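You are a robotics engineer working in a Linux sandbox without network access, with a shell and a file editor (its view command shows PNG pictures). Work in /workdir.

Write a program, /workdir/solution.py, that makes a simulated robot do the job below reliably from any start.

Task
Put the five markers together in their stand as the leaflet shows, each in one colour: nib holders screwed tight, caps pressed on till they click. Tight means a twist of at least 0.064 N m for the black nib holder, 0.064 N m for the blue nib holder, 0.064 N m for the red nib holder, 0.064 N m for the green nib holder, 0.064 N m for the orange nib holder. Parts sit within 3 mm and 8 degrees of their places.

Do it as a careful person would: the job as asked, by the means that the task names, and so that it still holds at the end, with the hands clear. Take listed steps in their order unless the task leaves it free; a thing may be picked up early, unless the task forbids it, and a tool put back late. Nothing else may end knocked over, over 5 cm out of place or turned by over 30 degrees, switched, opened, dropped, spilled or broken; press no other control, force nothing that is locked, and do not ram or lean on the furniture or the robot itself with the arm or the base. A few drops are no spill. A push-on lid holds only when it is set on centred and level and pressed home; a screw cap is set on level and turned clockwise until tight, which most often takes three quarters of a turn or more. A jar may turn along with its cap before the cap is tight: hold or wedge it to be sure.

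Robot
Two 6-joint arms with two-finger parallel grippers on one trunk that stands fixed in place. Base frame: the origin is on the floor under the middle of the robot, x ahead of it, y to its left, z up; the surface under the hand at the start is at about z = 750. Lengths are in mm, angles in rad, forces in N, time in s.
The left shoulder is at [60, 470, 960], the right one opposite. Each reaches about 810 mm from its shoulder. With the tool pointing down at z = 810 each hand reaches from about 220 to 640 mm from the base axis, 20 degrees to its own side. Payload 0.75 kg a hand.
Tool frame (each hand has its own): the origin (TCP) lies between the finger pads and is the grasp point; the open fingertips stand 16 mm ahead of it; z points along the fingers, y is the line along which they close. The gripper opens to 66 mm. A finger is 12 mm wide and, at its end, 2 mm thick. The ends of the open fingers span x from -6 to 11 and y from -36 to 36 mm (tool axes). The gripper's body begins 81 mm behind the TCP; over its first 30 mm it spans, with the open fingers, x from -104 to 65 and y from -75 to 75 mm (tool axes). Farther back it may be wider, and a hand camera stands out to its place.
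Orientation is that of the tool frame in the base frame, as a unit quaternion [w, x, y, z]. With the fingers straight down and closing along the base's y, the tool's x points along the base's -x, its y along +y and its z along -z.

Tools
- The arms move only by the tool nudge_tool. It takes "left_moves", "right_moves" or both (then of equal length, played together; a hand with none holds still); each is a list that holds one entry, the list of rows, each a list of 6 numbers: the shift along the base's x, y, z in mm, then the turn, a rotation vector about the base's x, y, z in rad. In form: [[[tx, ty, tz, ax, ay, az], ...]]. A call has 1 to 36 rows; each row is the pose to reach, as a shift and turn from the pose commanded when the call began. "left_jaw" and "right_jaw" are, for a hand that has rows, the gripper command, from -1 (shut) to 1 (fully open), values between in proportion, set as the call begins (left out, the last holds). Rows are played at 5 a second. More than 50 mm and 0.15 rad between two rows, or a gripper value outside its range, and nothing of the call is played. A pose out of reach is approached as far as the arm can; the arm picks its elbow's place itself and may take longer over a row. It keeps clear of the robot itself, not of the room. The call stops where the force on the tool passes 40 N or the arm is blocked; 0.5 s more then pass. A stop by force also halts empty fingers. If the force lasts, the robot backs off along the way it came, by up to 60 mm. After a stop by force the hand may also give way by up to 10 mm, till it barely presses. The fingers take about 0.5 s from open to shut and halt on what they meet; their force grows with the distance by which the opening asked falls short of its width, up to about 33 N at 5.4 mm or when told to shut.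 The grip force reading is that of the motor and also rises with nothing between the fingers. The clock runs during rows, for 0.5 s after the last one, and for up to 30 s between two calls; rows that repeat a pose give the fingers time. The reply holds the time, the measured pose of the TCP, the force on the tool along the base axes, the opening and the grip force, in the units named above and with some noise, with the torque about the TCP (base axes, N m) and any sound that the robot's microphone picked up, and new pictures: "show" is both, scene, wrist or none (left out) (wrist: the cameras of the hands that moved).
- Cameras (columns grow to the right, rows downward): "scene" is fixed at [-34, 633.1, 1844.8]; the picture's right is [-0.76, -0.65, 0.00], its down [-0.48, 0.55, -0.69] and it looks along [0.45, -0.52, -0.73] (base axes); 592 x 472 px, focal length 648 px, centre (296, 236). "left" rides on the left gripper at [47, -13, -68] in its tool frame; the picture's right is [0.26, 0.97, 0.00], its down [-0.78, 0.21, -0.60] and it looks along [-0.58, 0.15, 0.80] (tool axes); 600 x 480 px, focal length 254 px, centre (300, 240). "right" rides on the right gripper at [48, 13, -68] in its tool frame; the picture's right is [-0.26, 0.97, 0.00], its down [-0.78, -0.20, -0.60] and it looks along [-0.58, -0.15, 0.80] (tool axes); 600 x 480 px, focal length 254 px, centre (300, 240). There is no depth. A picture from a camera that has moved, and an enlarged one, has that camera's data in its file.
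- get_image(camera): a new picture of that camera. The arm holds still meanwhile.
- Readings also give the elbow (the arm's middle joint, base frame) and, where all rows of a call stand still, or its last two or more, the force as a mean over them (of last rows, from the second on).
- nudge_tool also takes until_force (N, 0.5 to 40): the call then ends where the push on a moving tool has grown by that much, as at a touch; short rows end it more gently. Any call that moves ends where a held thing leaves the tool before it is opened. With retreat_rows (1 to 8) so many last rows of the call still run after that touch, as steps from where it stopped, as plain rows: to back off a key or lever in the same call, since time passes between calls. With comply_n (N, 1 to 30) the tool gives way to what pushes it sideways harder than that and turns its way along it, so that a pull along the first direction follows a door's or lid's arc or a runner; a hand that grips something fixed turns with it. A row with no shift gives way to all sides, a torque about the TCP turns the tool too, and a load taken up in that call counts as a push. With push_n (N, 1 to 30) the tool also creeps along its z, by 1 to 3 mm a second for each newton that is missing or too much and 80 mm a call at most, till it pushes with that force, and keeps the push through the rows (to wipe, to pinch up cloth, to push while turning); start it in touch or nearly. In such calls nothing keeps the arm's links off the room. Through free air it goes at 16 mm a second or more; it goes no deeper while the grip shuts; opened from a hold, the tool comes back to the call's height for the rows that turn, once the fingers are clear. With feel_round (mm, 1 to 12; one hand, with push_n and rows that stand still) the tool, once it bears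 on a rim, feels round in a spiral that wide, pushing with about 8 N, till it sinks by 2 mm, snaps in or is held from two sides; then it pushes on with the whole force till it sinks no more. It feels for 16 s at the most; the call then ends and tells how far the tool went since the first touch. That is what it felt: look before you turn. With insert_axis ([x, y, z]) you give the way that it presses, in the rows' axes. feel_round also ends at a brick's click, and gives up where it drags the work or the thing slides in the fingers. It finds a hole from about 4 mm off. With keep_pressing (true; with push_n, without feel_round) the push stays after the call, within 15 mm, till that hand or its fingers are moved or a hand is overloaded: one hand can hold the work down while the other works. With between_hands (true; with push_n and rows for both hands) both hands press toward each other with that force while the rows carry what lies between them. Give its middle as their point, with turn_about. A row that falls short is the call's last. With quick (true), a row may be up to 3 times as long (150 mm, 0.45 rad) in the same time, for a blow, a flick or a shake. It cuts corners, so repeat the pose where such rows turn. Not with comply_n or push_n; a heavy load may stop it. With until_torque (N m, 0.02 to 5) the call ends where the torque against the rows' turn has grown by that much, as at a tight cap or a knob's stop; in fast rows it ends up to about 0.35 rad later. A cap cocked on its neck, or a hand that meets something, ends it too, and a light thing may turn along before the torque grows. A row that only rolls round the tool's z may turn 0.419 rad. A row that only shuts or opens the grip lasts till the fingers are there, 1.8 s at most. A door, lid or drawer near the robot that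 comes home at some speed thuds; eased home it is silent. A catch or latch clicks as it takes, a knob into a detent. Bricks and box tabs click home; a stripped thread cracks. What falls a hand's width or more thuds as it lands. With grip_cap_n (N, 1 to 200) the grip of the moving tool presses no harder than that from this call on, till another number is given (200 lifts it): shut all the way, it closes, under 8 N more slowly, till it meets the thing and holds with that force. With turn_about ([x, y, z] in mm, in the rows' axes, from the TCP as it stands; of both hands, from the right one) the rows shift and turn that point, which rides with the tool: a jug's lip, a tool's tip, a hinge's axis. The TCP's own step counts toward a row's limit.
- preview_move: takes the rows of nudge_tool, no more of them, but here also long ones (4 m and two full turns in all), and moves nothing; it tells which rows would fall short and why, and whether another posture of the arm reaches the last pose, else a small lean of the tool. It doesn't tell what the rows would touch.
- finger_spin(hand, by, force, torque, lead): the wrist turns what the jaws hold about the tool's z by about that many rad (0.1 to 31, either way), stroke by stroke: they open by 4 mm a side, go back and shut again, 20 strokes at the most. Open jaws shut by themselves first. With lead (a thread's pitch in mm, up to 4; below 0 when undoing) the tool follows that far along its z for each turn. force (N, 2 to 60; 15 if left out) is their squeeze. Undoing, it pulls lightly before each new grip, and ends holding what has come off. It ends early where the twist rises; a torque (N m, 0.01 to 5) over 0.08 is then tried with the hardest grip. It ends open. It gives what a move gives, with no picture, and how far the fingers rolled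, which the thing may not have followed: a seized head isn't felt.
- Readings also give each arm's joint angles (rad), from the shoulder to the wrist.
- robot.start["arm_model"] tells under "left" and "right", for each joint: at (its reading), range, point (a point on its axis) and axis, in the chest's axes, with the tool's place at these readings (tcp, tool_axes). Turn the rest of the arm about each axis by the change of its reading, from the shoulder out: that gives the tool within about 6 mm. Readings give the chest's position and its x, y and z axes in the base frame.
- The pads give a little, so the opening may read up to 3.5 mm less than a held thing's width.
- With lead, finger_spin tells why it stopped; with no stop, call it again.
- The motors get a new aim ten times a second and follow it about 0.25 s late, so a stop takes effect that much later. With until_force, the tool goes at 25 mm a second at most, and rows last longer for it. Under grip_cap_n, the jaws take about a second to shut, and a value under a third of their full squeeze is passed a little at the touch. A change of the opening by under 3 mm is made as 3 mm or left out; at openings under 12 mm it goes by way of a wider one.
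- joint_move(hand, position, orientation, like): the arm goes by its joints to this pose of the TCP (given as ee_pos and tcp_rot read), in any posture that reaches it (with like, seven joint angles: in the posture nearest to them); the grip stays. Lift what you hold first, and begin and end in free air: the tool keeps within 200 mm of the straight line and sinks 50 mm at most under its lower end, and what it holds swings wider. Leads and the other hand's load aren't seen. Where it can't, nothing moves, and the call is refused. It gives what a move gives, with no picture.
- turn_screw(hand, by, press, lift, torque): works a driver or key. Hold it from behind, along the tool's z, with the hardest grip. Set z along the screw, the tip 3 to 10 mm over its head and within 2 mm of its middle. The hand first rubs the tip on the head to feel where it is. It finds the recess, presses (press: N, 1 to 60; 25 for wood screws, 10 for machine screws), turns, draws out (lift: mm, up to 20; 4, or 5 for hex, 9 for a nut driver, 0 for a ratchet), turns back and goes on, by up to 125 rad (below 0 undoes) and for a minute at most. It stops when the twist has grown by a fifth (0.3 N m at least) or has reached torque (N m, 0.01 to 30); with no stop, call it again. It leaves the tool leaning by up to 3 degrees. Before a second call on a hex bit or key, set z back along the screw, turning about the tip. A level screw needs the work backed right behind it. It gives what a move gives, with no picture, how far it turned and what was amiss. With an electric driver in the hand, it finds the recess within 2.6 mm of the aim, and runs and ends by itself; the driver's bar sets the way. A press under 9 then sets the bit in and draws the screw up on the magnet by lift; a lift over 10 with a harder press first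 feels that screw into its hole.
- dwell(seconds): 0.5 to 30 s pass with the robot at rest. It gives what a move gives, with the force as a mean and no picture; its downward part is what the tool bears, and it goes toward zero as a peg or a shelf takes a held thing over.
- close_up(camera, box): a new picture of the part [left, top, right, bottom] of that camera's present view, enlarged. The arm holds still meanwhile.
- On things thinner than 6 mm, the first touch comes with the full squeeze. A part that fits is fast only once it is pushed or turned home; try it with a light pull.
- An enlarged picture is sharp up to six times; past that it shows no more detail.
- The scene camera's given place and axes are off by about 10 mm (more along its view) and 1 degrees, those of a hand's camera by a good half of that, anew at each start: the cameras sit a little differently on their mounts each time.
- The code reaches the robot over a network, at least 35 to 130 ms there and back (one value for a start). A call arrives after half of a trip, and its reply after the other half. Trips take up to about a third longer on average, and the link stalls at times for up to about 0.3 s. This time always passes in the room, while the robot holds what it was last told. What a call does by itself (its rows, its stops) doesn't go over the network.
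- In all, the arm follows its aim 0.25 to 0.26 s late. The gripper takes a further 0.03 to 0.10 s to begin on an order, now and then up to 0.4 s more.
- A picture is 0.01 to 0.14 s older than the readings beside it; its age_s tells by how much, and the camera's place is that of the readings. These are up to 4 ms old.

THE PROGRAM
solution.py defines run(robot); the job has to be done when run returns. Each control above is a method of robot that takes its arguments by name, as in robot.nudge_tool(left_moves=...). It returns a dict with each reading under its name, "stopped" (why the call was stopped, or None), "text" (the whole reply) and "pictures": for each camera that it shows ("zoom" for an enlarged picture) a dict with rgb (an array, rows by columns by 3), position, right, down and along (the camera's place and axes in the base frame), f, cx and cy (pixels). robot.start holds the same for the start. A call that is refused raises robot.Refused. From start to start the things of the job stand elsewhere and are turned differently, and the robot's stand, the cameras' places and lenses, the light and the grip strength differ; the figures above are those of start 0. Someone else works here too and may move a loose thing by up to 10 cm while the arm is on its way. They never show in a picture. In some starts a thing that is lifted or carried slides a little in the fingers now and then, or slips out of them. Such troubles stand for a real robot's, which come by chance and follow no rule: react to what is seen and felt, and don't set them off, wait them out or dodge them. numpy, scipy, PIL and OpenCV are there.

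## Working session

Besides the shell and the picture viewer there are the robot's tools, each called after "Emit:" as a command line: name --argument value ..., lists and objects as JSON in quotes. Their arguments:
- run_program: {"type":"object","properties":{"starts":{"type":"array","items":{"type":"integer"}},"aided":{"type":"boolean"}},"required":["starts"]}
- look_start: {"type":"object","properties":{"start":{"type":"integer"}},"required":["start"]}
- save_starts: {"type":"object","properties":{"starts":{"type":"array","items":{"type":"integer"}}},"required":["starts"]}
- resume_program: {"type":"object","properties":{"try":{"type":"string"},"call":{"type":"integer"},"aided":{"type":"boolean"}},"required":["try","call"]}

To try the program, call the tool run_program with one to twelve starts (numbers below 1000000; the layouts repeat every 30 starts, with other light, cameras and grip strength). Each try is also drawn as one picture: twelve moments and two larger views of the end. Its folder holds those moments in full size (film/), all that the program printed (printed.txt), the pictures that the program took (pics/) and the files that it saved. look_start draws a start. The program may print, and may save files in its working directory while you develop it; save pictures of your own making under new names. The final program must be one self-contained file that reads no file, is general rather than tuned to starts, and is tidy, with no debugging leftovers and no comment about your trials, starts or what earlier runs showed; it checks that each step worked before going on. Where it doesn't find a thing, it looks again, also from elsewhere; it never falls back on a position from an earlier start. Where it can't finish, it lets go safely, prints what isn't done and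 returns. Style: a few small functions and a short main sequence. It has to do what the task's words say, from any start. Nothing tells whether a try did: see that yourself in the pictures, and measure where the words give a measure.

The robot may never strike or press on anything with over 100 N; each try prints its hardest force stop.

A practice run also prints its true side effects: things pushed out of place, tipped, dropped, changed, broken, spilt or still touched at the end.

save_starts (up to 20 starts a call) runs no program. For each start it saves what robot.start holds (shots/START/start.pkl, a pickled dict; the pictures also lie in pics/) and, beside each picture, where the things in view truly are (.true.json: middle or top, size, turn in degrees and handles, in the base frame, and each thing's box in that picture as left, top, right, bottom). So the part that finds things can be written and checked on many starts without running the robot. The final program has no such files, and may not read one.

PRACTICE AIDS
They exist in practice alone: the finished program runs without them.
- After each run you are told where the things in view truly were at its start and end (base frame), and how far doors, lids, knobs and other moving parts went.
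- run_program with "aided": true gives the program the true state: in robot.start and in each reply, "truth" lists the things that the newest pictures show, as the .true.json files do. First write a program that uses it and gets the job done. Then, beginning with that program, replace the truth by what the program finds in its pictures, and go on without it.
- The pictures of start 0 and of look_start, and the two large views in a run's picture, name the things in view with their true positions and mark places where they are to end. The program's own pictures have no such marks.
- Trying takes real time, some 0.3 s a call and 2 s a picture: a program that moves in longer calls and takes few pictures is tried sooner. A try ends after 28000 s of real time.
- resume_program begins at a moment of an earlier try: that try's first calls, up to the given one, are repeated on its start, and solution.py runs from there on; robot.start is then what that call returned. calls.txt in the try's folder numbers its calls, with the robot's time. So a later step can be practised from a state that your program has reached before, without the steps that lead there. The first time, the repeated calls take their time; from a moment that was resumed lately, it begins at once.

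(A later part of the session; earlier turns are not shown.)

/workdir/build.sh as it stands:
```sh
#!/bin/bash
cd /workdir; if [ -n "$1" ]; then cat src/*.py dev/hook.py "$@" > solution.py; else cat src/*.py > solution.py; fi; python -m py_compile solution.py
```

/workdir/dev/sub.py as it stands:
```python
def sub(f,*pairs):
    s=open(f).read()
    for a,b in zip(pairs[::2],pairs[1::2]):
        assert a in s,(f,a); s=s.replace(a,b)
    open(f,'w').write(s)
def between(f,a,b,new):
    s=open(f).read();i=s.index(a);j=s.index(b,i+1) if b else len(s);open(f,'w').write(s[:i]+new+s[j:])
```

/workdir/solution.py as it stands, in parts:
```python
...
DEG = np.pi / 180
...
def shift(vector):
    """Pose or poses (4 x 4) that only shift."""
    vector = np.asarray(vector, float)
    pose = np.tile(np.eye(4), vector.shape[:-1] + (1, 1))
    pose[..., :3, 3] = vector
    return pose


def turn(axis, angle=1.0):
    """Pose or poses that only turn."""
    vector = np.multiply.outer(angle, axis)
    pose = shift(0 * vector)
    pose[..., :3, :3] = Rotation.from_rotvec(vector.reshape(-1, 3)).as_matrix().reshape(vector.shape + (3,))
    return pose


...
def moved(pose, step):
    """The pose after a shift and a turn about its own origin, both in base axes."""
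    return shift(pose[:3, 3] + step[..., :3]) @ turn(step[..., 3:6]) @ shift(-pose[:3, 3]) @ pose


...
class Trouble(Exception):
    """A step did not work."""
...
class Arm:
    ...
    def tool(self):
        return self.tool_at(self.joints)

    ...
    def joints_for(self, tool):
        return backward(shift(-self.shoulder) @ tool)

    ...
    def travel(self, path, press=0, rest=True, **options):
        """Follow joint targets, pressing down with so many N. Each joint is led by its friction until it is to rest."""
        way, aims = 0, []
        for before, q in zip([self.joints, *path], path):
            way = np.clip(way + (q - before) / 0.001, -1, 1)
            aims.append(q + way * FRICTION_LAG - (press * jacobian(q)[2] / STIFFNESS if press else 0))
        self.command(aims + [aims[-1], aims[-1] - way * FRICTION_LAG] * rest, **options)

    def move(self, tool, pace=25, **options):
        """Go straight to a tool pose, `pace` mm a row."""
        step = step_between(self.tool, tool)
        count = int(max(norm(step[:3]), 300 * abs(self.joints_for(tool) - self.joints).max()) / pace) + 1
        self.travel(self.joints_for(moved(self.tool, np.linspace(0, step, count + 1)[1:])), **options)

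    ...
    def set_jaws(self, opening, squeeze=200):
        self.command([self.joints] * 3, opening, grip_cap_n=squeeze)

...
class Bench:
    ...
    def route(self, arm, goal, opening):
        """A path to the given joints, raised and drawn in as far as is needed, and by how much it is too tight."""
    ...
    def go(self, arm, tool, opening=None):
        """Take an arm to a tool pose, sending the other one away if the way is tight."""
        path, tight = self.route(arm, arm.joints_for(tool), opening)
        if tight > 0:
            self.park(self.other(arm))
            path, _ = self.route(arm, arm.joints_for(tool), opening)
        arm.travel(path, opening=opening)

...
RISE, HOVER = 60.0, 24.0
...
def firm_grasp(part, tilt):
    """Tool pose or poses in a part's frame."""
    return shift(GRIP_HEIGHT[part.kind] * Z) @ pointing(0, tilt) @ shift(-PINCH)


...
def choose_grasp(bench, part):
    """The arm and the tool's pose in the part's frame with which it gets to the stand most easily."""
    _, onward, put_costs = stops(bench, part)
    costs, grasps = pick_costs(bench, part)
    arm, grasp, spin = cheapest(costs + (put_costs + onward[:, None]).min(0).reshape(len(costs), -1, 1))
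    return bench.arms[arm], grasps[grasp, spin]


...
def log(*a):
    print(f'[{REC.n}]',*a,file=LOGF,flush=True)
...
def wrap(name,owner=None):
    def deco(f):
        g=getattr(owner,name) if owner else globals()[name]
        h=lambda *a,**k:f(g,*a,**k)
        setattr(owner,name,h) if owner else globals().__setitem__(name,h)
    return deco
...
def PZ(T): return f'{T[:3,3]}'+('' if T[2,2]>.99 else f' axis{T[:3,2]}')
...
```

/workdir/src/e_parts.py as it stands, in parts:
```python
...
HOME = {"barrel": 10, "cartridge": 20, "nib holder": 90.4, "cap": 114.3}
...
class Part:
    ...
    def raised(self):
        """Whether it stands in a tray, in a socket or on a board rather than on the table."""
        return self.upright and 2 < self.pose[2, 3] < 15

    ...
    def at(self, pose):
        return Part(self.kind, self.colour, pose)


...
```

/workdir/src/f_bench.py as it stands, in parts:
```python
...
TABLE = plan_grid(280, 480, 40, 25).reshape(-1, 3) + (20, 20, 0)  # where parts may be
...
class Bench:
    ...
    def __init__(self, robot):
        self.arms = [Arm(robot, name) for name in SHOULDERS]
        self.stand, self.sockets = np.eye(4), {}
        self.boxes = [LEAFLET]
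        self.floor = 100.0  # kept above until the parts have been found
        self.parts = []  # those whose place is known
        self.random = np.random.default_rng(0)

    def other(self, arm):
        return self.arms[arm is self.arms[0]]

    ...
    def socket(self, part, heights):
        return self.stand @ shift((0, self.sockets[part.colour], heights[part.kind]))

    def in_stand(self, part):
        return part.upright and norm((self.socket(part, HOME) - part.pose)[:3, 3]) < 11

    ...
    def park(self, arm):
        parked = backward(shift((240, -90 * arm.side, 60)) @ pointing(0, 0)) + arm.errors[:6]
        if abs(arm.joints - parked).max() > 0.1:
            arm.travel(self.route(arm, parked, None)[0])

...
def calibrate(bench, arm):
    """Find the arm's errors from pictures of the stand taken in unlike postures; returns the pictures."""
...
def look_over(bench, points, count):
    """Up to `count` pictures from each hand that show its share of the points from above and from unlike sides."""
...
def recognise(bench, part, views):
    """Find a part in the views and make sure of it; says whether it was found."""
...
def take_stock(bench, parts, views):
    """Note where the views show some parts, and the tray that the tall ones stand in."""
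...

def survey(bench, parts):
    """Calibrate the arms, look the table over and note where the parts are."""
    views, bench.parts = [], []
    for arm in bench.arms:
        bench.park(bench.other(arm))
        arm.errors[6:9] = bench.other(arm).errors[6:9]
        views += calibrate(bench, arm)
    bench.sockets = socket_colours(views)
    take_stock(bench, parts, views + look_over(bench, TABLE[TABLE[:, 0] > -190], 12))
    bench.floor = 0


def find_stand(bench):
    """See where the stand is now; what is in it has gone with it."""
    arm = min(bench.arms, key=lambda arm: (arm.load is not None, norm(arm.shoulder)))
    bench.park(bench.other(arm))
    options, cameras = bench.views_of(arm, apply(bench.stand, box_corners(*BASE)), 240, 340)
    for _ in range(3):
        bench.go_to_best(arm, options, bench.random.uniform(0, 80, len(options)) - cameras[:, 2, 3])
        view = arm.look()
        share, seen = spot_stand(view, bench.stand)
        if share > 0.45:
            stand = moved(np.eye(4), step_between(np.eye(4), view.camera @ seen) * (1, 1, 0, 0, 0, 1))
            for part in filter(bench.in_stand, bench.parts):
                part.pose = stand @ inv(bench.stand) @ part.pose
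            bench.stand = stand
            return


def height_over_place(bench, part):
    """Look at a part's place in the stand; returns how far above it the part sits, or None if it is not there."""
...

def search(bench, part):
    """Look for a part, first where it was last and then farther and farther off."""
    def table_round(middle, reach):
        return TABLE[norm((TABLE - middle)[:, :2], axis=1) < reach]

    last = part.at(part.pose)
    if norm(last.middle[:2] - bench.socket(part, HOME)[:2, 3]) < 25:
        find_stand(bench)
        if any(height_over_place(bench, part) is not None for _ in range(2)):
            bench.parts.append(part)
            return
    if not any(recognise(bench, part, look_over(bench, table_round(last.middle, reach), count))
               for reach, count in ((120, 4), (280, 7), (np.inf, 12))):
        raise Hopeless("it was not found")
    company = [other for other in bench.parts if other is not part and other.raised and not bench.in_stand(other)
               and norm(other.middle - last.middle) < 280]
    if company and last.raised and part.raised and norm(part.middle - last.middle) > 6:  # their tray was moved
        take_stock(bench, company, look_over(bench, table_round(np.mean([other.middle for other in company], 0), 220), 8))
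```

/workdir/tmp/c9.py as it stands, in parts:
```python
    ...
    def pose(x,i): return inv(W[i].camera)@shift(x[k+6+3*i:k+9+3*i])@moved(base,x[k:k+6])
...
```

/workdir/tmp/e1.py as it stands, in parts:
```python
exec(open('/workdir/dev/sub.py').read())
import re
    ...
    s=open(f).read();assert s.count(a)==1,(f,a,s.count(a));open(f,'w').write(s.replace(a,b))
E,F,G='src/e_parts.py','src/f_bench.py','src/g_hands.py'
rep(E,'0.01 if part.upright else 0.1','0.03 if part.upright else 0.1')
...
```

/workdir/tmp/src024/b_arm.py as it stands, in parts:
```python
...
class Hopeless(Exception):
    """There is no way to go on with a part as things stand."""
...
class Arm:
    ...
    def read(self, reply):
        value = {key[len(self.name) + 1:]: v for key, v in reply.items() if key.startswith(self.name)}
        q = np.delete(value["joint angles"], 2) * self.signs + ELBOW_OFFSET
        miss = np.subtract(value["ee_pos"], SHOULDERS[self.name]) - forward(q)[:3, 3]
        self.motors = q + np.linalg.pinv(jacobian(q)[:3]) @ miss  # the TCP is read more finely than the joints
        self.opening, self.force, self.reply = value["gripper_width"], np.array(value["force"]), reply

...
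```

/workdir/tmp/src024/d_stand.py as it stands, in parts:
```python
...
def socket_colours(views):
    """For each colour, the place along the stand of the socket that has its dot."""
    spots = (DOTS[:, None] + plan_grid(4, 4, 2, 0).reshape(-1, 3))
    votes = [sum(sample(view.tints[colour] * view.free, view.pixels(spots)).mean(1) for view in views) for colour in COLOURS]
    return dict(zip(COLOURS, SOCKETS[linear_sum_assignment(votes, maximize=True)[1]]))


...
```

```bash
cd /workdir && cat > tmp/e2.py <<'E'
exec(open('/workdir/dev/sub.py').read())
E,F,G='src/e_parts.py','src/f_bench.py','src/g_hands.py'
sub(E,'return self.upright and 2 < self.pose[2, 3] < 15','return self.upright and 2.5 < self.pose[2, 3] < 15')
sub(F,'        self.floor = 100.0  # kept above until the parts have been found\n','        self.floor = 0\n',
'''    def other(self, arm):''','''    @contextlib.contextmanager
    def keeping_high(self):
        """While it is not known where the parts are, the hands stay above them all."""
        self.floor = 100
        try:
            yield
        finally:
            self.floor = 0

    def other(self, arm):''')
between(F,'def survey(','def find_stand(','''def survey(bench, parts):
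    """Calibrate the arms, look the table over and note where the parts are."""
    views = []
    with bench.keeping_high():
        for arm in bench.arms:
            bench.park(bench.other(arm))
            arm.errors[6:9] = bench.other(arm).errors[6:9]
            views += calibrate(bench, arm)
        bench.sockets = socket_colours(views)
        take_stock(bench, parts, views + look_over(bench, TABLE[TABLE[:, 0] > -190], 12))


''')
between(F,'def search(',None,'''def table_round(middle, reach):
    return TABLE[norm((TABLE - middle)[:, :2], axis=1) < reach]


def search(bench, part):
    """Look for a part, first where it was last and then farther and farther off."""
    last = part.at(part.pose)
    if norm(last.middle[:2] - bench.socket(part, HOME)[:2, 3]) < 25:
        find_stand(bench)
        if any(height_over_place(bench, part) is not None for _ in range(2)):
            bench.parts.append(part)
            return
    company = [other for other in bench.parts if other.raised and not bench.in_stand(other)
               and norm(other.middle - last.middle) < 280]
    with bench.keeping_high():
        if not any(recognise(bench, part, look_over(bench, table_round(last.middle, reach), count))
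                   for reach, count in ((120, 4), (280, 7), (np.inf, 12))):
            raise Hopeless("it was not found")
        if company and last.raised and part.raised and norm(part.middle - last.middle) > 8:  # their tray was moved
            middle = np.mean([other.middle for other in company], axis=0)
            take_stock(bench, company, look_over(bench, table_round(middle, 220), 8))
''')
E
python tmp/e2.py && timeout 550 python dev/plan.py 024_start1 024_start3 024_start14 024_start6 022_start11
```

```text
024_start1 True 25 red-bar[-111, 342] l 0.7>0.6R; gre-bar[-60, 345] l 0.6>0.6R; gre-car[-3, 268] l 0.7>0.4R; ora-car[-56, 265] l 0.5>0.4R
024_start3 True 25 red-nib[107, -53] rT 11.2>1.0ASIDE; red-bar[-108, 341] l 0.7>0.5R; red-bar[-242, -1] r 0.9>2.8; gre-bar[-56, 340] l 0.6>0.5R; ora-bar[-37, 419] l 0.6>0.5R; ora-car[-56, 260] l 0.5>0.4R; blu-nib[-90, -398] r 0.7>0.8R; bla-nib[85, -162]L r 3.1>0.9RL; ora-nib[107, -109] rT 3.3>0.9R; bla-cap[101, -339] r 0.6>0.7R
024_start14 True 26 red-nib[107, -142] r 3.5>1.8R; blu-nib[-132, -409] r 0.8>0.8R; red-cap[204, -327] r 2.4>0.9R; blu-cap[163, -279] rT 1.8>0.6R; bla-cap[95, -340] r 0.7>0.7R
024_start6 True 23 red-bar[-109, 340] l 0.7>0.6R; gre-bar[-57, 340] l 0.6>0.6R; ora-bar[-38, 410] l 0.6>0.5R; gre-car[-5, 260] l 0.7>0.4R
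022_start11 True 24 gre-bar[-58, 340] l 0.6>0.5R; bla-bar[237, 319] l 3.2>0.8; ora-bar[177, 278] l 2.9>0.5R; ora-car[-57, 260] l 0.4>0.4R; red-nib[148, -145]L r 3.2>0.9RL; blu-nib[-27, -181]L r 4.7>1.7; bla-cap[110, -335] r 0.6>0.7R
```

Emit:
save_starts --starts '[32,37,43,45]'

```text
shots/32: start.pkl, pics/000_scene.true.json, pics/000_right.true.json, pics/000_left.true.json
shots/37: start.pkl, pics/000_scene.true.json, pics/000_right.true.json, pics/000_left.true.json
shots/43: start.pkl, pics/000_scene.true.json, pics/000_right.true.json, pics/000_left.true.json
shots/45: start.pkl, pics/000_scene.true.json, pics/000_right.true.json, pics/000_left.true.json
```

```bash
cd /workdir && grep -h "STOPPED\|thud\|slid" runs/02*/log.txt | cut -c1-160 | head -20; ls runs/024_start3; head -c 600 runs/024_start3/printed.txt
```

```text
[15] ! STOPPED stopped in row 17 (left hand): the force on the tool passed its limit at 40 N (the readings are from after the stop); the commanded pose is now t
[993] ! STOPPED stopped in row 17 (left hand): the held thing left the tool; the commanded pose is now the measured one
[2111] heard thud
[700] ! STOPPED stopped in row 2 (left hand): the force on the tool passed its limit at 40 N (the readings are from after the stop); the commanded pose is now t
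[234] ! slid True [-1.3 -0.1 -6.2  0.2 -0.5  0.3]
calls.pkl
calls.txt
film
film.png
fits
log.txt
pics
printed.txt
solution.py
states
views
All five markers are assembled.
```

```bash
cd /workdir && grep -l "held thing left" runs/0*/log.txt; for f in $(grep -l "held thing left" runs/02*/log.txt); do grep -B3 -A14 "held thing left" $f | cut -c1-150; done; python - <<'E'
import pickle
for s in (2,32,7,37,13,43,15,45):
    d=pickle.load(open(f'/workdir/shots/{s}/start.pkl','rb'));print(s,d['left_ee_pos'],d['right_ee_pos'],d['pictures']['left']['f'])
E
```

```text
runs/020_start11/log.txt
[981]    turn [24.4 23.2  5.1] [-21.5 -27.3   2.2] -118 0.6 0.0 
[985]    turn [ 0.8 -3.2  2.7] [-32.9 -24.9 -10.3] -115 0.0 0.0 
[989]    turn [ -1.8  11.4 -12.4] [  0.1  12.6 -10.8] -26 23.2 21.6 TWIST -0.06
[993] ! STOPPED stopped in row 17 (left hand): the held thing left the tool; the commanded pose is now the measured one
[993] ! TROUBLE blue nib holder stopped in row 17 (left hand): the held thing left the tool; the commanded pose is now the measured one
[997]  stroke left tilt 25 deg 105.0 cost 2.3
[1000]   #100 sighting 0.13 like 0.09 [-0.   0.7  0.4  0.2  0.1 -0. ]
[1000] ! TROUBLE blue nib holder it is not where it was
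[1002] ! search blue nib holder
[1011]   #101 search 0.20 like 0.04 [ 2.3 -0.4 -2.3 -0.6 -0.9  0. ]
[1023] cand blue nib holder 1s
[1036] cand blue nib holder 1s 0.32 [ 95.6 161.   22.8] axis[ 0.7  0.7 -0. ]
[1045]   #102 sighting 0.03 like 0.00 [ 0.6 -1.7  0.7 -1.1  1.3  2.1]
[1045]   #103 sighting 0.01 like 0.00 [ 2.1 -1.7  1.4  1.2 -1.4 -2.5]
[1055]   #104 sighting 0.08 like 0.00 [ 0.2 -0.5 -0.4 -0.9  1.   0.1]
[1055]   #105 sighting 0.03 like 0.00 [-2.7  1.5 -2.4 -2.2  2.6  4.8]
[1064]   #106 sighting 0.02 like 0.00 [ 2.1  0.8 -0.5  0.9 -2.9  0.2]
[1064]   #107 sighting 0.00 like 0.00 [ 0.  0.  0.  0. -0.  0.]
[1076] cand blue nib holder 1s 0.37 [132.9 -48.6  21.2] axis[ 0.6 -0.8 -0. ]
2 [369.7, 192.8, 1010.5] [274.5, -87.5, 969.7] 254.3
32 [360.1, 210.5, 1040.0] [280.8, -64.3, 1035.7] 254.3
7 [355.9, 218.4, 1020.5] [347.8, -53.7, 968.8] 254.3
37 [402.1, 295.0, 1069.3] [346.7, -61.8, 968.7] 254.3
13 [373.1, 187.1, 1019.7] [331.5, -120.3, 999.9] 254.3
43 [315.4, 727.3, 1022.0] [262.8, -120.8, 1093.7] 254.3
15 [367.7, 197.5, 1007.5] [275.1, -87.5, 1066.0] 254.3
45 [310.2, 169.9, 1060.6] [321.6, -144.6, 1040.2] 254.3
```

```bash
cd /workdir && cat > dev/trouble.py <<'E'
# ---- dev only: make the hand lose its load, or move the stand, to practise the recovery
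PLANS={32:{('barrel',2):.7,('cartridge',2):.5,('nib holder',2):.5,('cap',1):.5,('cap',4):1},
       37:{('barrel',4):1,('cartridge',1):0,('nib holder',1):1,('cap',2):0},
       45:{('cartridge',3):1,('nib holder',3):0,('barrel',1):0,('cap',3):.8},
       43:{}}
PLAN={};CNT={};ME=[None]
@wrap('run')
def _(g,robot):
    for s in PLANS:
        if norm(np.subtract(pickle.load(open(f'/workdir/shots/{s}/start.pkl','rb'))['right_ee_pos'],robot.start['right_ee_pos']))<1.5:
            PLAN.update(PLANS[s]);ME[0]=s;LIMIT[:]=[22,4500]
    g(robot)
@wrap('hover')
def _(g,b,a,pose):
    k=a.load.kind;CNT[k]=CNT.get(k,0)+1;f=PLAN.get((k,CNT[k]))
    if f is None: return g(b,a,pose)
    path,_=b.route(a,a.joints_for(shift(HOVER*Z)@pose@inv(a.grip)),None)
    if f: a.travel(path[:max(1,int(f*len(path)))])
    log('! DEV DROP',a.load,PZ(a.tool@a.grip));a.set_jaws(a.opening+8);a.set_jaws(0);raise Trouble('dev drop')
@wrap('work_on')
def _(g,b,p,aside=False):
    if ME[0]==43 and str(p) in('blue cartridge','green cap') and not aside:
        red=next(q for q in ALL if str(q)=='red barrel');a,h=choose_grasp(b,red) if p.kind=='cartridge' else (b.arms[1],turn(Z,0)@firm_grasp(red,70*DEG))
        T=b.socket(red,HOME)@(h if p.kind=='cap' else inv(b.socket(red,HOME))@red.pose@h);T=shift(-18*Z)@T
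        b.park(b.other(a));b.go(a,T@shift(-50*Z),45);a.move(T,10);a.set_jaws(0)
        a.move(moved(a.tool,np.array([-45,10,0,0,0,.12]) if p.kind=='cartridge' else np.array([30,-15,0,0,0,-.15])),3);a.set_jaws(45);a.move(a.tool@shift(-60*Z),10);a.move(shift(60*Z)@a.tool,10);b.park(a);log('! DEV MOVED STAND')
    g(b,p,aside)
E
./build.sh dev/trouble.py && python -c "import ast;ast.parse(open('/workdir/solution.py').read())"
```

```text
(no output)
```

Emit:
run_program --starts '[8,14,16,17,18,19,32,37,43,45]'

```text
start 8: the program ran to its end; ended at 2741 s after 1447 calls; force stops 0; side effects: none; picture: runs/026_start8/film.png
truly, at the start (base frame, mm): black barrel middle [387.0, 25.0, 794.0], turned 164.0 degrees; black ink cartridge middle [562.0, 260.0, 800.0], turned -90.0 degrees; blue barrel middle [614.0, 340.0, 799.0], turned -90.0 degrees; blue ink cartridge middle [406.0, 260.0, 800.0], turned -90.0 degrees; red barrel middle [406.0, 340.0, 799.0], turned -90.0 degrees; red ink cartridge middle [614.0, 260.0, 800.0], turned -90.0 degrees; green barrel middle [458.0, 340.0, 799.0], turned -90.0 degrees; green ink cartridge middle [510.0, 260.0, 800.0], turned -90.0 degrees; orange barrel middle [640.0, 428.0, 794.0], turned 52.0 degrees; orange ink cartridge middle [458.0, 260.0, 800.0], turned -90.0 degrees; black nib holder middle [411.0, -45.0, 777.0], turned 62.0 degrees; black marker cap middle [614.0, -340.0, 777.0], turned -90.0 degrees; blue nib holder middle [502.0, -399.0, 777.0], turned 38.0 degrees; blue marker cap middle [404.0, -141.0, 769.0], turned 178.0 degrees; red nib holder middle [631.0, -147.0, 761.0], turned 27.0 degrees; red marker cap middle [404.0, -198.0, 769.0], turned 10.0 degrees
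truly, at the end (base frame, mm): black barrel middle [515.0, 116.0, 804.0], turned 91.0 degrees; black ink cartridge middle [515.0, 116.0, 815.0], turned -97.0 degrees; blue barrel middle [515.0, 58.0, 804.0], turned -180.0 degrees; blue ink cartridge middle [515.0, 59.0, 815.0], turned 147.0 degrees; red barrel middle [515.0, 0.0, 804.0], turned 180.0 degrees; red ink cartridge middle [515.0, -1.0, 815.0], turned -59.0 degrees; green barrel middle [515.0, -58.0, 804.0], turned -90.0 degrees; green ink cartridge middle [515.0, -59.0, 815.0], turned -33.0 degrees; orange barrel middle [515.0, -116.0, 804.0], turned 0.0 degrees; orange ink cartridge middle [514.0, -117.0, 815.0], turned 169.0 degrees; black nib holder middle [515.0, 116.0, 868.0], turned 52.0 degrees; black marker cap middle [515.0, 116.0, 884.0], turned -22.0 degrees; blue nib holder middle [515.0, 58.0, 868.0], turned -5.0 degrees; blue marker cap middle [515.0, 58.0, 884.0], turned -132.0 degrees; red nib holder middle [515.0, 0.0, 868.0], turned -27.0 degrees; red marker cap middle [515.0, 0.0, 884.0], turned -45.0 degrees
All five markers are assembled.

start 14: the program ran to its end; ended at 2713 s after 1537 calls; force stops 0; side effects: none; picture: runs/026_start14/film.png
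truly, at the start (base frame, mm): black barrel middle [689.0, 492.0, 794.0], turned 140.0 degrees; black ink cartridge middle [562.0, 360.0, 800.0], turned -90.0 degrees; blue barrel middle [614.0, 440.0, 799.0], turned -90.0 degrees; blue ink cartridge middle [406.0, 360.0, 800.0], turned -90.0 degrees; red barrel middle [406.0, 440.0, 799.0], turned -90.0 degrees; red ink cartridge middle [614.0, 360.0, 800.0], turned -90.0 degrees; green barrel middle [458.0, 440.0, 799.0], turned -90.0 degrees; green ink cartridge middle [510.0, 360.0, 800.0], turned -90.0 degrees; orange barrel middle [578.0, 517.0, 794.0], turned 101.0 degrees; orange ink cartridge middle [458.0, 360.0, 800.0], turned -90.0 degrees; black nib holder middle [382.0, -51.0, 777.0], turned 39.0 degrees; black marker cap middle [614.0, -240.0, 777.0], turned -90.0 degrees; blue nib holder middle [385.0, -308.0, 777.0], turned -165.0 degrees; blue marker cap middle [680.0, -178.0, 769.0], turned -29.0 degrees; red nib holder middle [623.0, -42.0, 777.0], turned 147.0 degrees; red marker cap middle [722.0, -227.0, 769.0], turned 92.0 degrees
truly, at the end (base frame, mm): black barrel middle [515.0, 216.0, 804.0], turned 0.0 degrees; black ink cartridge middle [515.0, 217.0, 815.0], turned -100.0 degrees; blue barrel middle [515.0, 158.0, 804.0], turned -180.0 degrees; blue ink cartridge middle [515.0, 158.0, 815.0], turned 124.0 degrees; red barrel middle [515.0, 100.0, 804.0], turned -90.0 degrees; red ink cartridge middle [515.0, 100.0, 815.0], turned -169.0 degrees; green barrel middle [515.0, 42.0, 804.0], turned 0.0 degrees; green ink cartridge middle [515.0, 42.0, 815.0], turned 122.0 degrees; orange barrel middle [515.0, -16.0, 804.0], turned 180.0 degrees; orange ink cartridge middle [514.0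, -16.0, 815.0], turned -169.0 degrees; black nib holder middle [515.0, 216.0, 868.0], turned -16.0 degrees; black marker cap middle [515.0, 216.0, 884.0], turned -18.0 degrees; blue nib holder middle [515.0, 158.0, 868.0], turned 12.0 degrees; blue marker cap middle [515.0, 158.0, 884.0], turned 70.0 degrees; red nib holder middle [515.0, 100.0, 868.0], turned -97.0 degrees; red marker cap middle [515.0, 100.0, 884.0], turned -171.0 degrees
All five markers are assembled.

start 16: the program ran to its end; ended at 2781 s after 1519 calls; force stops 0; side effects: none; picture: runs/026_start16/film.png
truly, at the start (base frame, mm): black barrel middle [480.0, 314.0, 794.0], turned -122.0 degrees; black ink cartridge middle [562.0, 160.0, 800.0], turned -90.0 degrees; blue barrel middle [614.0, 240.0, 799.0], turned -90.0 degrees; blue ink cartridge middle [406.0, 160.0, 800.0], turned -90.0 degrees; red barrel middle [406.0, 240.0, 799.0], turned -90.0 degrees; red ink cartridge middle [614.0, 160.0, 800.0], turned -90.0 degrees; green barrel middle [458.0, 240.0, 799.0], turned -90.0 degrees; green ink cartridge middle [510.0, 160.0, 800.0], turned -90.0 degrees; orange barrel middle [675.0, 197.0, 794.0], turned -62.0 degrees; orange ink cartridge middle [458.0, 160.0, 800.0], turned -90.0 degrees; black nib holder middle [783.0, -381.0, 777.0], turned 5.0 degrees; black marker cap middle [633.0, -446.0, 777.0], turned -92.0 degrees; blue nib holder middle [628.0, -243.0, 777.0], turned -167.0 degrees; blue marker cap middle [454.0, -512.0, 769.0], turned 168.0 degrees; red nib holder middle [718.0, -393.0, 777.0], turned -37.0 degrees; red marker cap middle [383.0, -87.0, 769.0], turned 41.0 degrees
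truly, at the end (base frame, mm): black barrel middle [515.0, 16.0, 804.0], turned 90.0 degrees; black ink cartridge middle [515.0, 15.0, 815.0], turned -79.0 degrees; blue barrel middle [515.0, -42.0, 804.0], turned -90.0 degrees; red ink cartridge middle [515.0, -101.0, 815.0], turned -34.0 degrees; green barrel middle [515.0, -158.0, 804.0], turned -90.0 degrees; orange barrel middle [515.0, -216.0, 804.0], turned 180.0 degrees; green nib holder middle [515.0, -158.0, 868.0], turned -179.0 degrees; green marker cap middle [515.0, -158.0, 884.0], turned 67.0 degrees; orange nib holder middle [515.0, -216.0, 868.0], turned -162.0 degrees; orange marker cap middle [515.0, -216.0, 884.0], turned -18.0 degrees; peg board middle [531.0, -403.0, 759.0], turned -92.0 degrees; barrel rack middle [510.0, 201.0, 762.0], turned -90.0 degrees; marker stand middle [515.0, -100.0, 768.0], turned -90.0 degrees
All five markers are assembled.

start 17: the program ran to its end; ended at 2743 s after 1547 calls; force stops 0; side effects: none; picture: runs/026_start17/film.png
truly, at the start (base frame, mm): black barrel middle [680.0, 384.0, 794.0], turned -99.0 degrees; black ink cartridge middle [562.0, 260.0, 800.0], turned -90.0 degrees; blue barrel middle [614.0, 340.0, 799.0], turned -90.0 degrees; blue ink cartridge middle [406.0, 260.0, 800.0], turned -90.0 degrees; red barrel middle [406.0, 340.0, 799.0], turned -90.0 degrees; red ink cartridge middle [614.0, 260.0, 800.0], turned -90.0 degrees; green barrel middle [458.0, 340.0, 799.0], turned -90.0 degrees; green ink cartridge middle [510.0, 260.0, 800.0], turned -90.0 degrees; orange barrel middle [631.0, 132.0, 794.0], turned 49.0 degrees; orange ink cartridge middle [458.0, 260.0, 800.0], turned -90.0 degrees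; black nib holder middle [561.0, -415.0, 777.0], turned -175.0 degrees; black marker cap middle [614.0, -340.0, 777.0], turned -90.0 degrees; blue nib holder middle [438.0, -47.0, 777.0], turned 176.0 degrees; blue marker cap middle [512.0, -408.0, 769.0], turned 58.0 degrees; red nib holder middle [761.0, -368.0, 777.0], turned 72.0 degrees; red marker cap middle [378.0, -195.0, 769.0], turned 171.0 degrees
truly, at the end (base frame, mm): black barrel middle [515.0, 116.0, 804.0], turned 180.0 degrees; black ink cartridge middle [514.0, 116.0, 815.0], turned -97.0 degrees; blue barrel middle [514.0, 58.0, 804.0], turned 180.0 degrees; blue ink cartridge middle [514.0, 57.0, 815.0], turned 158.0 degrees; red barrel middle [514.0, 0.0, 804.0], turned -180.0 degrees; red ink cartridge middle [515.0, -1.0, 815.0], turned -57.0 degrees; green barrel middle [514.0, -58.0, 804.0], turned 180.0 degrees; green ink cartridge middle [514.0, -59.0, 815.0], turned -34.0 degrees; orange barrel middle [514.0, -116.0, 804.0], turned 0.0 degrees; orange ink cartridge middle [513.0, -117.0, 815.0], turned -141.0 degrees; black nib holder middle [515.0, 116.0, 868.0], turned -40.0 degrees; black marker cap middle [515.0, 116.0, 884.0], turned -13.0 degrees; blue nib holder middle [514.0, 58.0, 868.0], turned 162.0 degrees; blue marker cap middle [514.0, 58.0, 884.0], turned 42.0 degrees; red marker cap middle [514.0, 0.0, 884.0], turned -110.0 degrees; green nib holder middle [514.0, -58.0, 868.0], turned 143.0 degrees
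All five markers are assembled.

start 18: the program ran to its end; ended at 2755 s after 1472 calls; force stops 0; side effects: none; picture: runs/026_start18/film.png
truly, at the start (base frame, mm): black barrel middle [376.0, 428.0, 794.0], turned -142.0 degrees; black ink cartridge middle [562.0, 260.0, 800.0], turned -90.0 degrees; blue barrel middle [614.0, 340.0, 799.0], turned -90.0 degrees; blue ink cartridge middle [406.0, 260.0, 800.0], turned -90.0 degrees; red barrel middle [406.0, 340.0, 799.0], turned -90.0 degrees; red ink cartridge middle [614.0, 260.0, 800.0], turned -90.0 degrees; green barrel middle [458.0, 340.0, 799.0], turned -90.0 degrees; green ink cartridge middle [510.0, 260.0, 800.0], turned -90.0 degrees; orange barrel middle [626.0, 125.0, 794.0], turned -71.0 degrees; orange ink cartridge middle [458.0, 260.0, 800.0], turned -90.0 degrees; black nib holder middle [594.0, -141.0, 777.0], turned -164.0 degrees; black marker cap middle [614.0, -340.0, 777.0], turned -90.0 degrees; blue nib holder middle [395.0, 23.0, 777.0], turned -42.0 degrees; blue marker cap middle [494.0, -392.0, 769.0], turned -100.0 degrees; red nib holder middle [549.0, -411.0, 777.0], turned -58.0 degrees; red marker cap middle [674.0, -293.0, 769.0], turned 69.0 degrees
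truly, at the end (base frame, mm): black barrel middle [515.0, 116.0, 804.0], turned -180.0 degrees; black ink cartridge middle [515.0, 116.0, 815.0], turned -101.0 degrees; blue barrel middle [515.0, 58.0, 804.0], turned -90.0 degrees; blue ink cartridge middle [515.0, 58.0, 815.0], turned 147.0 degrees; red barrel middle [515.0, 0.0, 804.0], turned 180.0 degrees; red ink cartridge middle [515.0, 0.0, 815.0], turned -61.0 degrees; green barrel middle [515.0, -58.0, 804.0], turned -180.0 degrees; green ink cartridge middle [515.0, -58.0, 815.0], turned -34.0 degrees; orange barrel middle [515.0, -116.0, 804.0], turned 180.0 degrees; orange ink cartridge middle [515.0, -116.0, 815.0], turned 171.0 degrees; black nib holder middle [515.0, 116.0, 868.0], turned -109.0 degrees; black marker cap middle [515.0, 116.0, 884.0], turned -18.0 degrees; blue nib holder middle [515.0, 58.0, 868.0], turned -102.0 degrees; blue marker cap middle [515.0, 58.0, 884.0], turned -131.0 degrees; red nib holder middle [515.0, 0.0, 868.0], turned -69.0 degrees; red marker cap middle [515.0, 0.0, 884.0], turned 144.0 degrees
All five markers are assembled.

start 19: the program ran to its end; ended at 2633 s after 1474 calls; force stops 0; side effects: none; picture: runs/026_start19/film.png
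truly, at the start (base frame, mm): black barrel middle [714.0, 263.0, 794.0], turned -55.0 degrees; black ink cartridge middle [558.0, 268.0, 800.0], turned -90.0 degrees; blue barrel middle [610.0, 347.0, 799.0], turned -90.0 degrees; blue ink cartridge middle [402.0, 268.0, 800.0], turned -90.0 degrees; red barrel middle [402.0, 348.0, 799.0], turned -90.0 degrees; red ink cartridge middle [610.0, 267.0, 800.0], turned -90.0 degrees; green barrel middle [454.0, 348.0, 799.0], turned -90.0 degrees; green ink cartridge middle [506.0, 268.0, 800.0], turned -90.0 degrees; orange barrel middle [427.0, 48.0, 794.0], turned -31.0 degrees; orange ink cartridge middle [454.0, 268.0, 800.0], turned -90.0 degrees; black nib holder middle [715.0, -323.0, 777.0], turned 16.0 degrees; black marker cap middle [618.0, -336.0, 777.0], turned -90.0 degrees; blue nib holder middle [499.0, -403.0, 777.0], turned 164.0 degrees; blue marker cap middle [439.0, -286.0, 777.0], turned 106.0 degrees; red nib holder middle [378.0, 37.0, 777.0], turned -3.0 degrees; red marker cap middle [761.0, -310.0, 769.0], turned -74.0 degrees
truly, at the end (base frame, mm): black barrel middle [515.0, 116.0, 804.0], turned -90.0 degrees; black ink cartridge middle [515.0, 116.0, 815.0], turned -79.0 degrees; blue barrel middle [515.0, 58.0, 804.0], turned -90.0 degrees; blue ink cartridge middle [515.0, 58.0, 815.0], turned 147.0 degrees; red barrel middle [515.0, 0.0, 804.0], turned -180.0 degrees; green barrel middle [515.0, -58.0, 804.0], turned 180.0 degrees; green ink cartridge middle [514.0, -58.0, 815.0], turned -35.0 degrees; orange barrel middle [515.0, -116.0, 804.0], turned 0.0 degrees; orange ink cartridge middle [514.0, -116.0, 815.0], turned 163.0 degrees; black nib holder middle [515.0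, 116.0, 868.0], turned 103.0 degrees; black marker cap middle [515.0, 116.0, 884.0], turned -20.0 degrees; blue nib holder middle [515.0, 58.0, 868.0], turned 104.0 degrees; blue marker cap middle [515.0, 58.0, 884.0], turned -113.0 degrees; red nib holder middle [515.0, 0.0, 868.0], turned -60.0 degrees; red marker cap middle [515.0, 0.0, 884.0], turned -73.0 degrees; green nib holder middle [515.0, -58.0, 868.0], turned 138.0 degrees
All five markers are assembled.

start 32: the program ran to its end; ended at 2014 s after 1104 calls; force stops 0; side effects: none; picture: runs/026_start32/film.png
truly, at the start (base frame, mm): black barrel middle [440.0, 210.0, 794.0], turned -162.0 degrees; black ink cartridge middle [562.0, 260.0, 800.0], turned -90.0 degrees; blue barrel middle [614.0, 340.0, 799.0], turned -90.0 degrees; blue ink cartridge middle [406.0, 260.0, 800.0], turned -90.0 degrees; red barrel middle [406.0, 340.0, 799.0], turned -90.0 degrees; red ink cartridge middle [614.0, 260.0, 800.0], turned -90.0 degrees; green barrel middle [458.0, 340.0, 799.0], turned -90.0 degrees; green ink cartridge middle [510.0, 260.0, 800.0], turned -90.0 degrees; orange barrel middle [695.0, 331.0, 794.0], turned -27.0 degrees; orange ink cartridge middle [458.0, 260.0, 800.0], turned -90.0 degrees; black nib holder middle [601.0, -125.0, 777.0], turned -160.0 degrees; black marker cap middle [614.0, -340.0, 777.0], turned -90.0 degrees; blue nib holder middle [386.0, -24.0, 777.0], turned -108.0 degrees; blue marker cap middle [572.0, -395.0, 760.0], turned -177.0 degrees; red nib holder middle [704.0, -326.0, 777.0], turned 69.0 degrees; red marker cap middle [387.0, 39.0, 769.0], turned -61.0 degrees
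truly, at the end (base frame, mm): black barrel middle [515.0, 116.0, 804.0], turned 180.0 degrees; black ink cartridge middle [515.0, 116.0, 815.0], turned -25.0 degrees; blue barrel middle [636.0, 31.0, 761.0], turned -8.0 degrees; blue ink cartridge middle [407.0, 260.0, 800.0], turned -90.0 degrees; red barrel middle [515.0, 0.0, 804.0], turned 180.0 degrees; red ink cartridge middle [521.0, 34.0, 792.0], turned -110.0 degrees; green barrel middle [515.0, -58.0, 804.0], turned -180.0 degrees; orange barrel middle [515.0, -116.0, 804.0], turned -180.0 degrees; orange ink cartridge middle [514.0, -117.0, 815.0], turned -124.0 degrees; black nib holder middle [586.0, 46.0, 777.0], turned -33.0 degrees; black marker cap middle [614.0, -340.0, 777.0], turned -90.0 degrees; blue nib holder middle [386.0, -24.0, 777.0], turned -108.0 degrees; blue marker cap middle [572.0, -395.0, 760.0], turned -177.0 degrees; red nib holder middle [704.0, -326.0, 777.0], turned 69.0 degrees; red marker cap middle [387.0, 39.0, 769.0], turned -61.0 degrees; green nib holder middle [515.0, -58.0, 868.0], turned 97.0 degrees
Not done: blue barrel, red cartridge, blue cartridge, red nib holder, blue nib holder, black nib holder, red cap, blue cap, black cap

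start 37: the program ran to its end; ended at 3147 s after 1757 calls; force stops 0; side effects: none; picture: runs/026_start37/film.png
truly, at the start (base frame, mm): black barrel middle [556.0, 469.0, 794.0], turned 40.0 degrees; black ink cartridge middle [562.0, 310.0, 800.0], turned -90.0 degrees; blue barrel middle [614.0, 390.0, 799.0], turned -90.0 degrees; blue ink cartridge middle [406.0, 310.0, 800.0], turned -90.0 degrees; red barrel middle [406.0, 390.0, 799.0], turned -90.0 degrees; red ink cartridge middle [614.0, 310.0, 800.0], turned -90.0 degrees; green barrel middle [458.0, 390.0, 799.0], turned -90.0 degrees; green ink cartridge middle [510.0, 310.0, 800.0], turned -90.0 degrees; orange barrel middle [708.0, 305.0, 794.0], turned 165.0 degrees; orange ink cartridge middle [458.0, 310.0, 800.0], turned -90.0 degrees; black nib holder middle [438.0, -73.0, 777.0], turned -20.0 degrees; black marker cap middle [614.0, -290.0, 777.0], turned -90.0 degrees; blue nib holder middle [708.0, -237.0, 777.0], turned 146.0 degrees; blue marker cap middle [611.0, -63.0, 769.0], turned -49.0 degrees; red nib holder middle [373.0, -55.0, 777.0], turned -93.0 degrees; red marker cap middle [603.0, -352.0, 760.0], turned -167.0 degrees
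truly, at the end (base frame, mm): black barrel middle [515.0, 166.0, 804.0], turned 90.0 degrees; black ink cartridge middle [515.0, 167.0, 815.0], turned -101.0 degrees; blue barrel middle [515.0, 108.0, 804.0], turned 180.0 degrees; blue ink cartridge middle [514.0, 109.0, 815.0], turned 147.0 degrees; red barrel middle [515.0, 50.0, 804.0], turned 0.0 degrees; green barrel middle [515.0, -8.0, 804.0], turned 0.0 degrees; green ink cartridge middle [515.0, -8.0, 815.0], turned -39.0 degrees; orange barrel middle [515.0, -66.0, 804.0], turned 0.0 degrees; orange ink cartridge middle [515.0, -66.0, 815.0], turned -170.0 degrees; black nib holder middle [515.0, 166.0, 868.0], turned -60.0 degrees; black marker cap middle [515.0, 166.0, 884.0], turned -19.0 degrees; blue nib holder middle [515.0, 108.0, 868.0], turned -74.0 degrees; blue marker cap middle [515.0, 108.0, 884.0], turned 20.0 degrees; red nib holder middle [515.0, 50.0, 868.0], turned -81.0 degrees; red marker cap middle [515.0, 50.0, 884.0], turned -9.0 degrees; green nib holder middle [515.0, -8.0, 868.0], turned 10.0 degrees
All five markers are assembled.

start 43: the program ran to its end; ended at 2692 s after 1457 calls; force stops 0; side effects: none; picture: runs/026_start43/film.png
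truly, at the start (base frame, mm): black barrel middle [736.0, 319.0, 794.0], turned -82.0 degrees; black ink cartridge middle [562.0, 260.0, 800.0], turned -90.0 degrees; blue barrel middle [614.0, 340.0, 799.0], turned -90.0 degrees; blue ink cartridge middle [406.0, 260.0, 800.0], turned -90.0 degrees; red barrel middle [406.0, 340.0, 799.0], turned -90.0 degrees; red ink cartridge middle [614.0, 260.0, 800.0], turned -90.0 degrees; green barrel middle [458.0, 340.0, 799.0], turned -90.0 degrees; green ink cartridge middle [510.0, 260.0, 800.0], turned -90.0 degrees; orange barrel middle [609.0, 161.0, 794.0], turned -99.0 degrees; orange ink cartridge middle [458.0, 260.0, 800.0], turned -90.0 degrees; black nib holder middle [391.0, -6.0, 777.0], turned 58.0 degrees; black marker cap middle [614.0, -340.0, 777.0], turned -90.0 degrees; blue nib holder middle [384.0, -402.0, 777.0], turned -142.0 degrees; blue marker cap middle [415.0, -76.0, 769.0], turned -112.0 degrees; red nib holder middle [407.0, -166.0, 777.0], turned -16.0 degrees; red marker cap middle [518.0, -413.0, 769.0], turned 146.0 degrees
truly, at the end (base frame, mm): black barrel middle [474.0, 135.0, 804.0], turned -175.0 degrees; black ink cartridge middle [474.0, 136.0, 815.0], turned -98.0 degrees; blue barrel middle [479.0, 77.0, 804.0], turned -175.0 degrees; blue ink cartridge middle [479.0, 78.0, 815.0], turned 128.0 degrees; green barrel middle [489.0, -38.0, 804.0], turned -175.0 degrees; green ink cartridge middle [489.0, -39.0, 815.0], turned -51.0 degrees; orange barrel middle [495.0, -96.0, 804.0], turned 95.0 degrees; orange ink cartridge middle [495.0, -96.0, 815.0], turned -29.0 degrees; black nib holder middle [474.0, 135.0, 868.0], turned -12.0 degrees; black marker cap middle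 [474.0, 135.0, 884.0], turned 71.0 degrees; blue marker cap middle [479.0, 77.0, 884.0], turned -144.0 degrees; red nib holder middle [484.0, 19.0, 868.0], turned -50.0 degrees; red marker cap middle [484.0, 19.0, 884.0], turned 125.0 degrees; green marker cap middle [489.0, -38.0, 884.0], turned 38.0 degrees; orange nib holder middle [495.0, -96.0, 868.0], turned 17.0 degrees; orange marker cap middle [495.0, -96.0, 884.0], turned 102.0 degrees
All five markers are assembled.

start 45: the program ran to its end; ended at 3226 s after 1762 calls; force stops 0; side effects: none; picture: runs/026_start45/film.png
truly, at the start (base frame, mm): black barrel middle [396.0, 40.0, 794.0], turned -140.0 degrees; black ink cartridge middle [562.0, 260.0, 800.0], turned -90.0 degrees; blue barrel middle [614.0, 340.0, 799.0], turned -90.0 degrees; blue ink cartridge middle [406.0, 260.0, 800.0], turned -90.0 degrees; red barrel middle [406.0, 340.0, 799.0], turned -90.0 degrees; red ink cartridge middle [614.0, 260.0, 800.0], turned -90.0 degrees; green barrel middle [458.0, 340.0, 799.0], turned -90.0 degrees; green ink cartridge middle [510.0, 260.0, 800.0], turned -90.0 degrees; orange barrel middle [563.0, 194.0, 794.0], turned 34.0 degrees; orange ink cartridge middle [458.0, 260.0, 800.0], turned -90.0 degrees; black nib holder middle [532.0, -183.0, 761.0], turned 2.0 degrees; black marker cap middle [614.0, -340.0, 777.0], turned -90.0 degrees; blue nib holder middle [611.0, -132.0, 777.0], turned 101.0 degrees; blue marker cap middle [450.0, -400.0, 769.0], turned 20.0 degrees; red nib holder middle [543.0, -390.0, 777.0], turned -162.0 degrees; red marker cap middle [595.0, -206.0, 760.0], turned 3.0 degrees
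truly, at the end (base frame, mm): black barrel middle [515.0, 116.0, 804.0], turned 180.0 degrees; blue barrel middle [515.0, 58.0, 804.0], turned 180.0 degrees; red barrel middle [515.0, 0.0, 804.0], turned -90.0 degrees; green barrel middle [515.0, -58.0, 804.0], turned -90.0 degrees; orange barrel middle [515.0, -116.0, 804.0], turned 0.0 degrees; black nib holder middle [515.0, 116.0, 868.0], turned 154.0 degrees; black marker cap middle [515.0, 116.0, 884.0], turned -6.0 degrees; blue nib holder middle [515.0, 58.0, 868.0], turned 89.0 degrees; blue marker cap middle [579.0, 6.0, 760.0], turned -91.0 degrees; red nib holder middle [515.0, 0.0, 868.0], turned -32.0 degrees; red marker cap middle [515.0, 0.0, 884.0], turned -28.0 degrees; green nib holder middle [515.0, -58.0, 868.0], turned 75.0 degrees; green marker cap middle [515.0, -58.0, 884.0], turned 33.0 degrees; orange nib holder middle [515.0, -116.0, 868.0], turned 123.0 degrees; orange marker cap middle [515.0, -116.0, 884.0], turned -99.0 degrees; barrel rack middle [513.0, 300.0, 762.0], turned -90.0 degrees
Not done: blue cap
```

```bash
cd /workdir; ./sm 025
```

```text
#### 025*sed: can't read /workdir/runs/025*/log.txt: No such file or directory
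```

```bash
cd /workdir; ./sm 026 100
```

```text
#### 026_start14
[1537] == END t 2713 wall 3178 cpu 141
#### 026_start16
[934] == green nib holder 
[983] ! TROUBLE the hand did not get back round it
[1435] == orange cap 
[1448] lower 5 [8. 0.8 22.6] [1.5 -1.5 -1.7] ! BLOCKED [6.1 -1.3 20.7]
[1519] == END t 2781 wall 3154 cpu 95
#### 026_start17
[1254] == red cap 
[1257] ! TROUBLE it is not where it was
[1260] ! search red cap
[1282] ! found [-145.5 -105. -0.7]
[1547] == END t 2743 wall 3195 cpu 112
#### 026_start18
[1472] == END t 2755 wall 3226 cpu 108
#### 026_start19
[741] == blue nib holder 
[773] lower 3 [2.6 2.2 8.8] [0.3 -1.3 0.4] ! BLOCKED [3.6 4.1 10.9]
[773] ! TROUBLE it did not go in
[1474] == END t 2633 wall 3063 cpu 100
#### 026_start32
[220] == blue barrel 
[237] ! DEV DROP blue barrel [58. 117.2 144. ] axis[-0.1 0. 1. ]
[238] heard thud
[239] ! TROUBLE dev drop
[243] ! search blue barrel
[266] ! found [127.2 74.8 9.8] axis[-0.1 -1. -0. ]
[266] ! FAILED blue barrel
[455] == red cartridge 
[487] lower 5 [4.1 -3.4 3.3] [-0.9 -1. 0.4] ! BLOCKED [12.9 -13.1 10.2]
[487] ! TROUBLE it did not go in
[492] ! DEV DROP red cartridge [-8.4 11.1 101.3]
[494] ! TROUBLE dev drop
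[499] ! search red cartridge
[537] ! found [-36.4 49.7 40.8] axis[0.9 -0.3 -0. ]
[537] ! FAILED red cartridge
[813] == black nib holder 
[830] ! DEV DROP black nib holder [-4.8 -24.3 182.9] axis[-0.2 -0.1 1. ]
[831] heard thud
[832] ! TROUBLE dev drop
[836] ! search black nib holder
[873] ! found [71.1 46.1 -1. ]
[873] ! FAILED black nib holder
[967] == green cap 
[983] ! DEV DROP green cap [-37.4 -176.7 164.7] axis[0.2 -0.1 1. ]
[984] heard thud
[985] ! TROUBLE dev drop
[989] ! search green cap
[1010] ! found [-57.2 -171.9 9.2] axis[-0.8 0.6 0. ]
[1103] == blue barrel 
[1103] ! FAILED blue barrel
[1103] == red cartridge 
[1103] ! FAILED red cartridge
[1103] == black nib holder 
[1103] ! FAILED black nib holder
[1104] == END t 2014 wall 2160 cpu 127
#### 026_start37
[263] == black barrel 
[279] ! DEV DROP black barrel [3.5 118.2 56.9]
[281] ! TROUBLE dev drop
[291] ! TROUBLE it was not made out in the fingers
[302] ! TROUBLE it was not made out in the fingers
[312] ! TROUBLE it was not made out in the fingers
[323] ! TROUBLE it was not made out in the fingers
[334] ! TROUBLE it was not made out in the fingers
[344] ! TROUBLE it was not made out in the fingers
[355] ! TROUBLE it was not made out in the fingers
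[366] ! TROUBLE it was not made out in the fingers
[377] ! TROUBLE it was not made out in the fingers
[388] ! TROUBLE it was not made out in the fingers
[399] ! TROUBLE it was not made out in the fingers
[409] ! TROUBLE it was not made out in the fingers
[420] ! TROUBLE it was not made out in the fingers
[430] ! TROUBLE it was not made out in the fingers
[442] ! TROUBLE it was not made out in the fingers
[454] ! slid True [-0.3 0.6 7.2 0.9 0.5 3.6]
[460] lower 5 [4. -11.2 26.5] [-2.9 -1.3 1.2] ! BLOCKED [5.3 -6.1 24.3]
[582] == red cartridge 
[597] ! DEV DROP red cartridge [100.7 258.3 46.5]
[599] ! TROUBLE dev drop
[604] ! search red cartridge
[625] ! found [99.7 259.8 4. ]
[853] == red nib holder 
[869] ! DEV DROP red nib holder [3.6 -2.3 134. ]
[871] ! TROUBLE dev drop
[876] ! search red nib holder
[879] ! stand [-0. 0.4 0. 0. 0. 0. ]
[885] ! found [-0.5 0.5 96.3]
[1464] == blue cap 
[1480] ! DEV DROP blue cap [96.6 -113.6 39.5]
[1482] ! TROUBLE dev drop
[1487] ! search blue cap
[1508] ! found [95.8 -114.3 -0.8]
[1757] == END t 3147 wall 3746 cpu 141
#### 026_start43
[412] == red cartridge 
[433] ! slid True [-4.8 6.7 0.7 4.6 2.9 0.2]
[445] lower 5 [4.5 -0.7 2.8] [-0.8 -1.3 0.4] ! BLOCKED [10.7 -7.9 11.2]
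[445] ! TROUBLE it did not go in
[487] ! DEV MOVED STAND
[487] == blue cartridge 
[515] ! stand [-30.4 20.1 0. 0. 0. 5.2]
[515] ! TROUBLE its place is not where it was
[595] == black cartridge 
[616] ! slid True [0.1 7.3 0.6 4.8 -0.1 0. ]
[1229] == blue cap 
[1287] ! DEV MOVED STAND
[1457] == END t 2692 wall 3140 cpu 138
#### 026_start45
[173] ! missing [black cartridge]
[173] == red barrel 
[189] ! DEV DROP red barrel [-108.9 341.2 52.9]
[191] ! TROUBLE dev drop
[196] ! search red barrel
[218] ! found [-110.2 341.2 3.6]
[586] == green cartridge 
[601] ! DEV DROP green cartridge [1.5 -56.3 116.6]
[603] ! TROUBLE dev drop
[607] ! search green cartridge
[611] ! stand [-0.3 -0.4 0. 0. 0. 0. ]
[617] ! found [-0.4 -58. 19.8]
[623] == black cartridge 
[623] ! search black cartridge
[661] ! found [48. 260. 4.]
[930] == blue nib holder 
[961] lower 3 [2.7 2.8 8.6] [0.1 -1.6 0.7] ! BLOCKED [10.2 10.4 11.2]
[961] ! TROUBLE it did not go in
[965] ! DEV DROP blue nib holder [-2.5 55.2 123.6]
[967] ! TROUBLE dev drop
[971] ! STOPPED stopped in row 3 (right hand): the held thing left the tool; the commanded pose is n
[977] ! TROUBLE it was not made out in the fingers
[982] ! search blue nib holder
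[986] ! stand [0. -0.4 0. 0. 0. -0. ]
[993] ! found [0.3 57.5 95.8]
[1483] == blue cap 
[1499] ! DEV DROP blue cap [30.8 -9.5 177. ]
[1500] heard thud
[1501] ! TROUBLE dev drop
[1505] ! search blue cap
[1595] ! found [44.7 6.7 9.3] axis[1. -0. 0.]
[1595] ! FAILED blue cap
[1761] == blue cap 
[1761] ! FAILED blue cap
[1762] == END t 3226 wall 3754 cpu 153
#### 026_start8
[1447] == END t 2741 wall 3159 cpu 117
```

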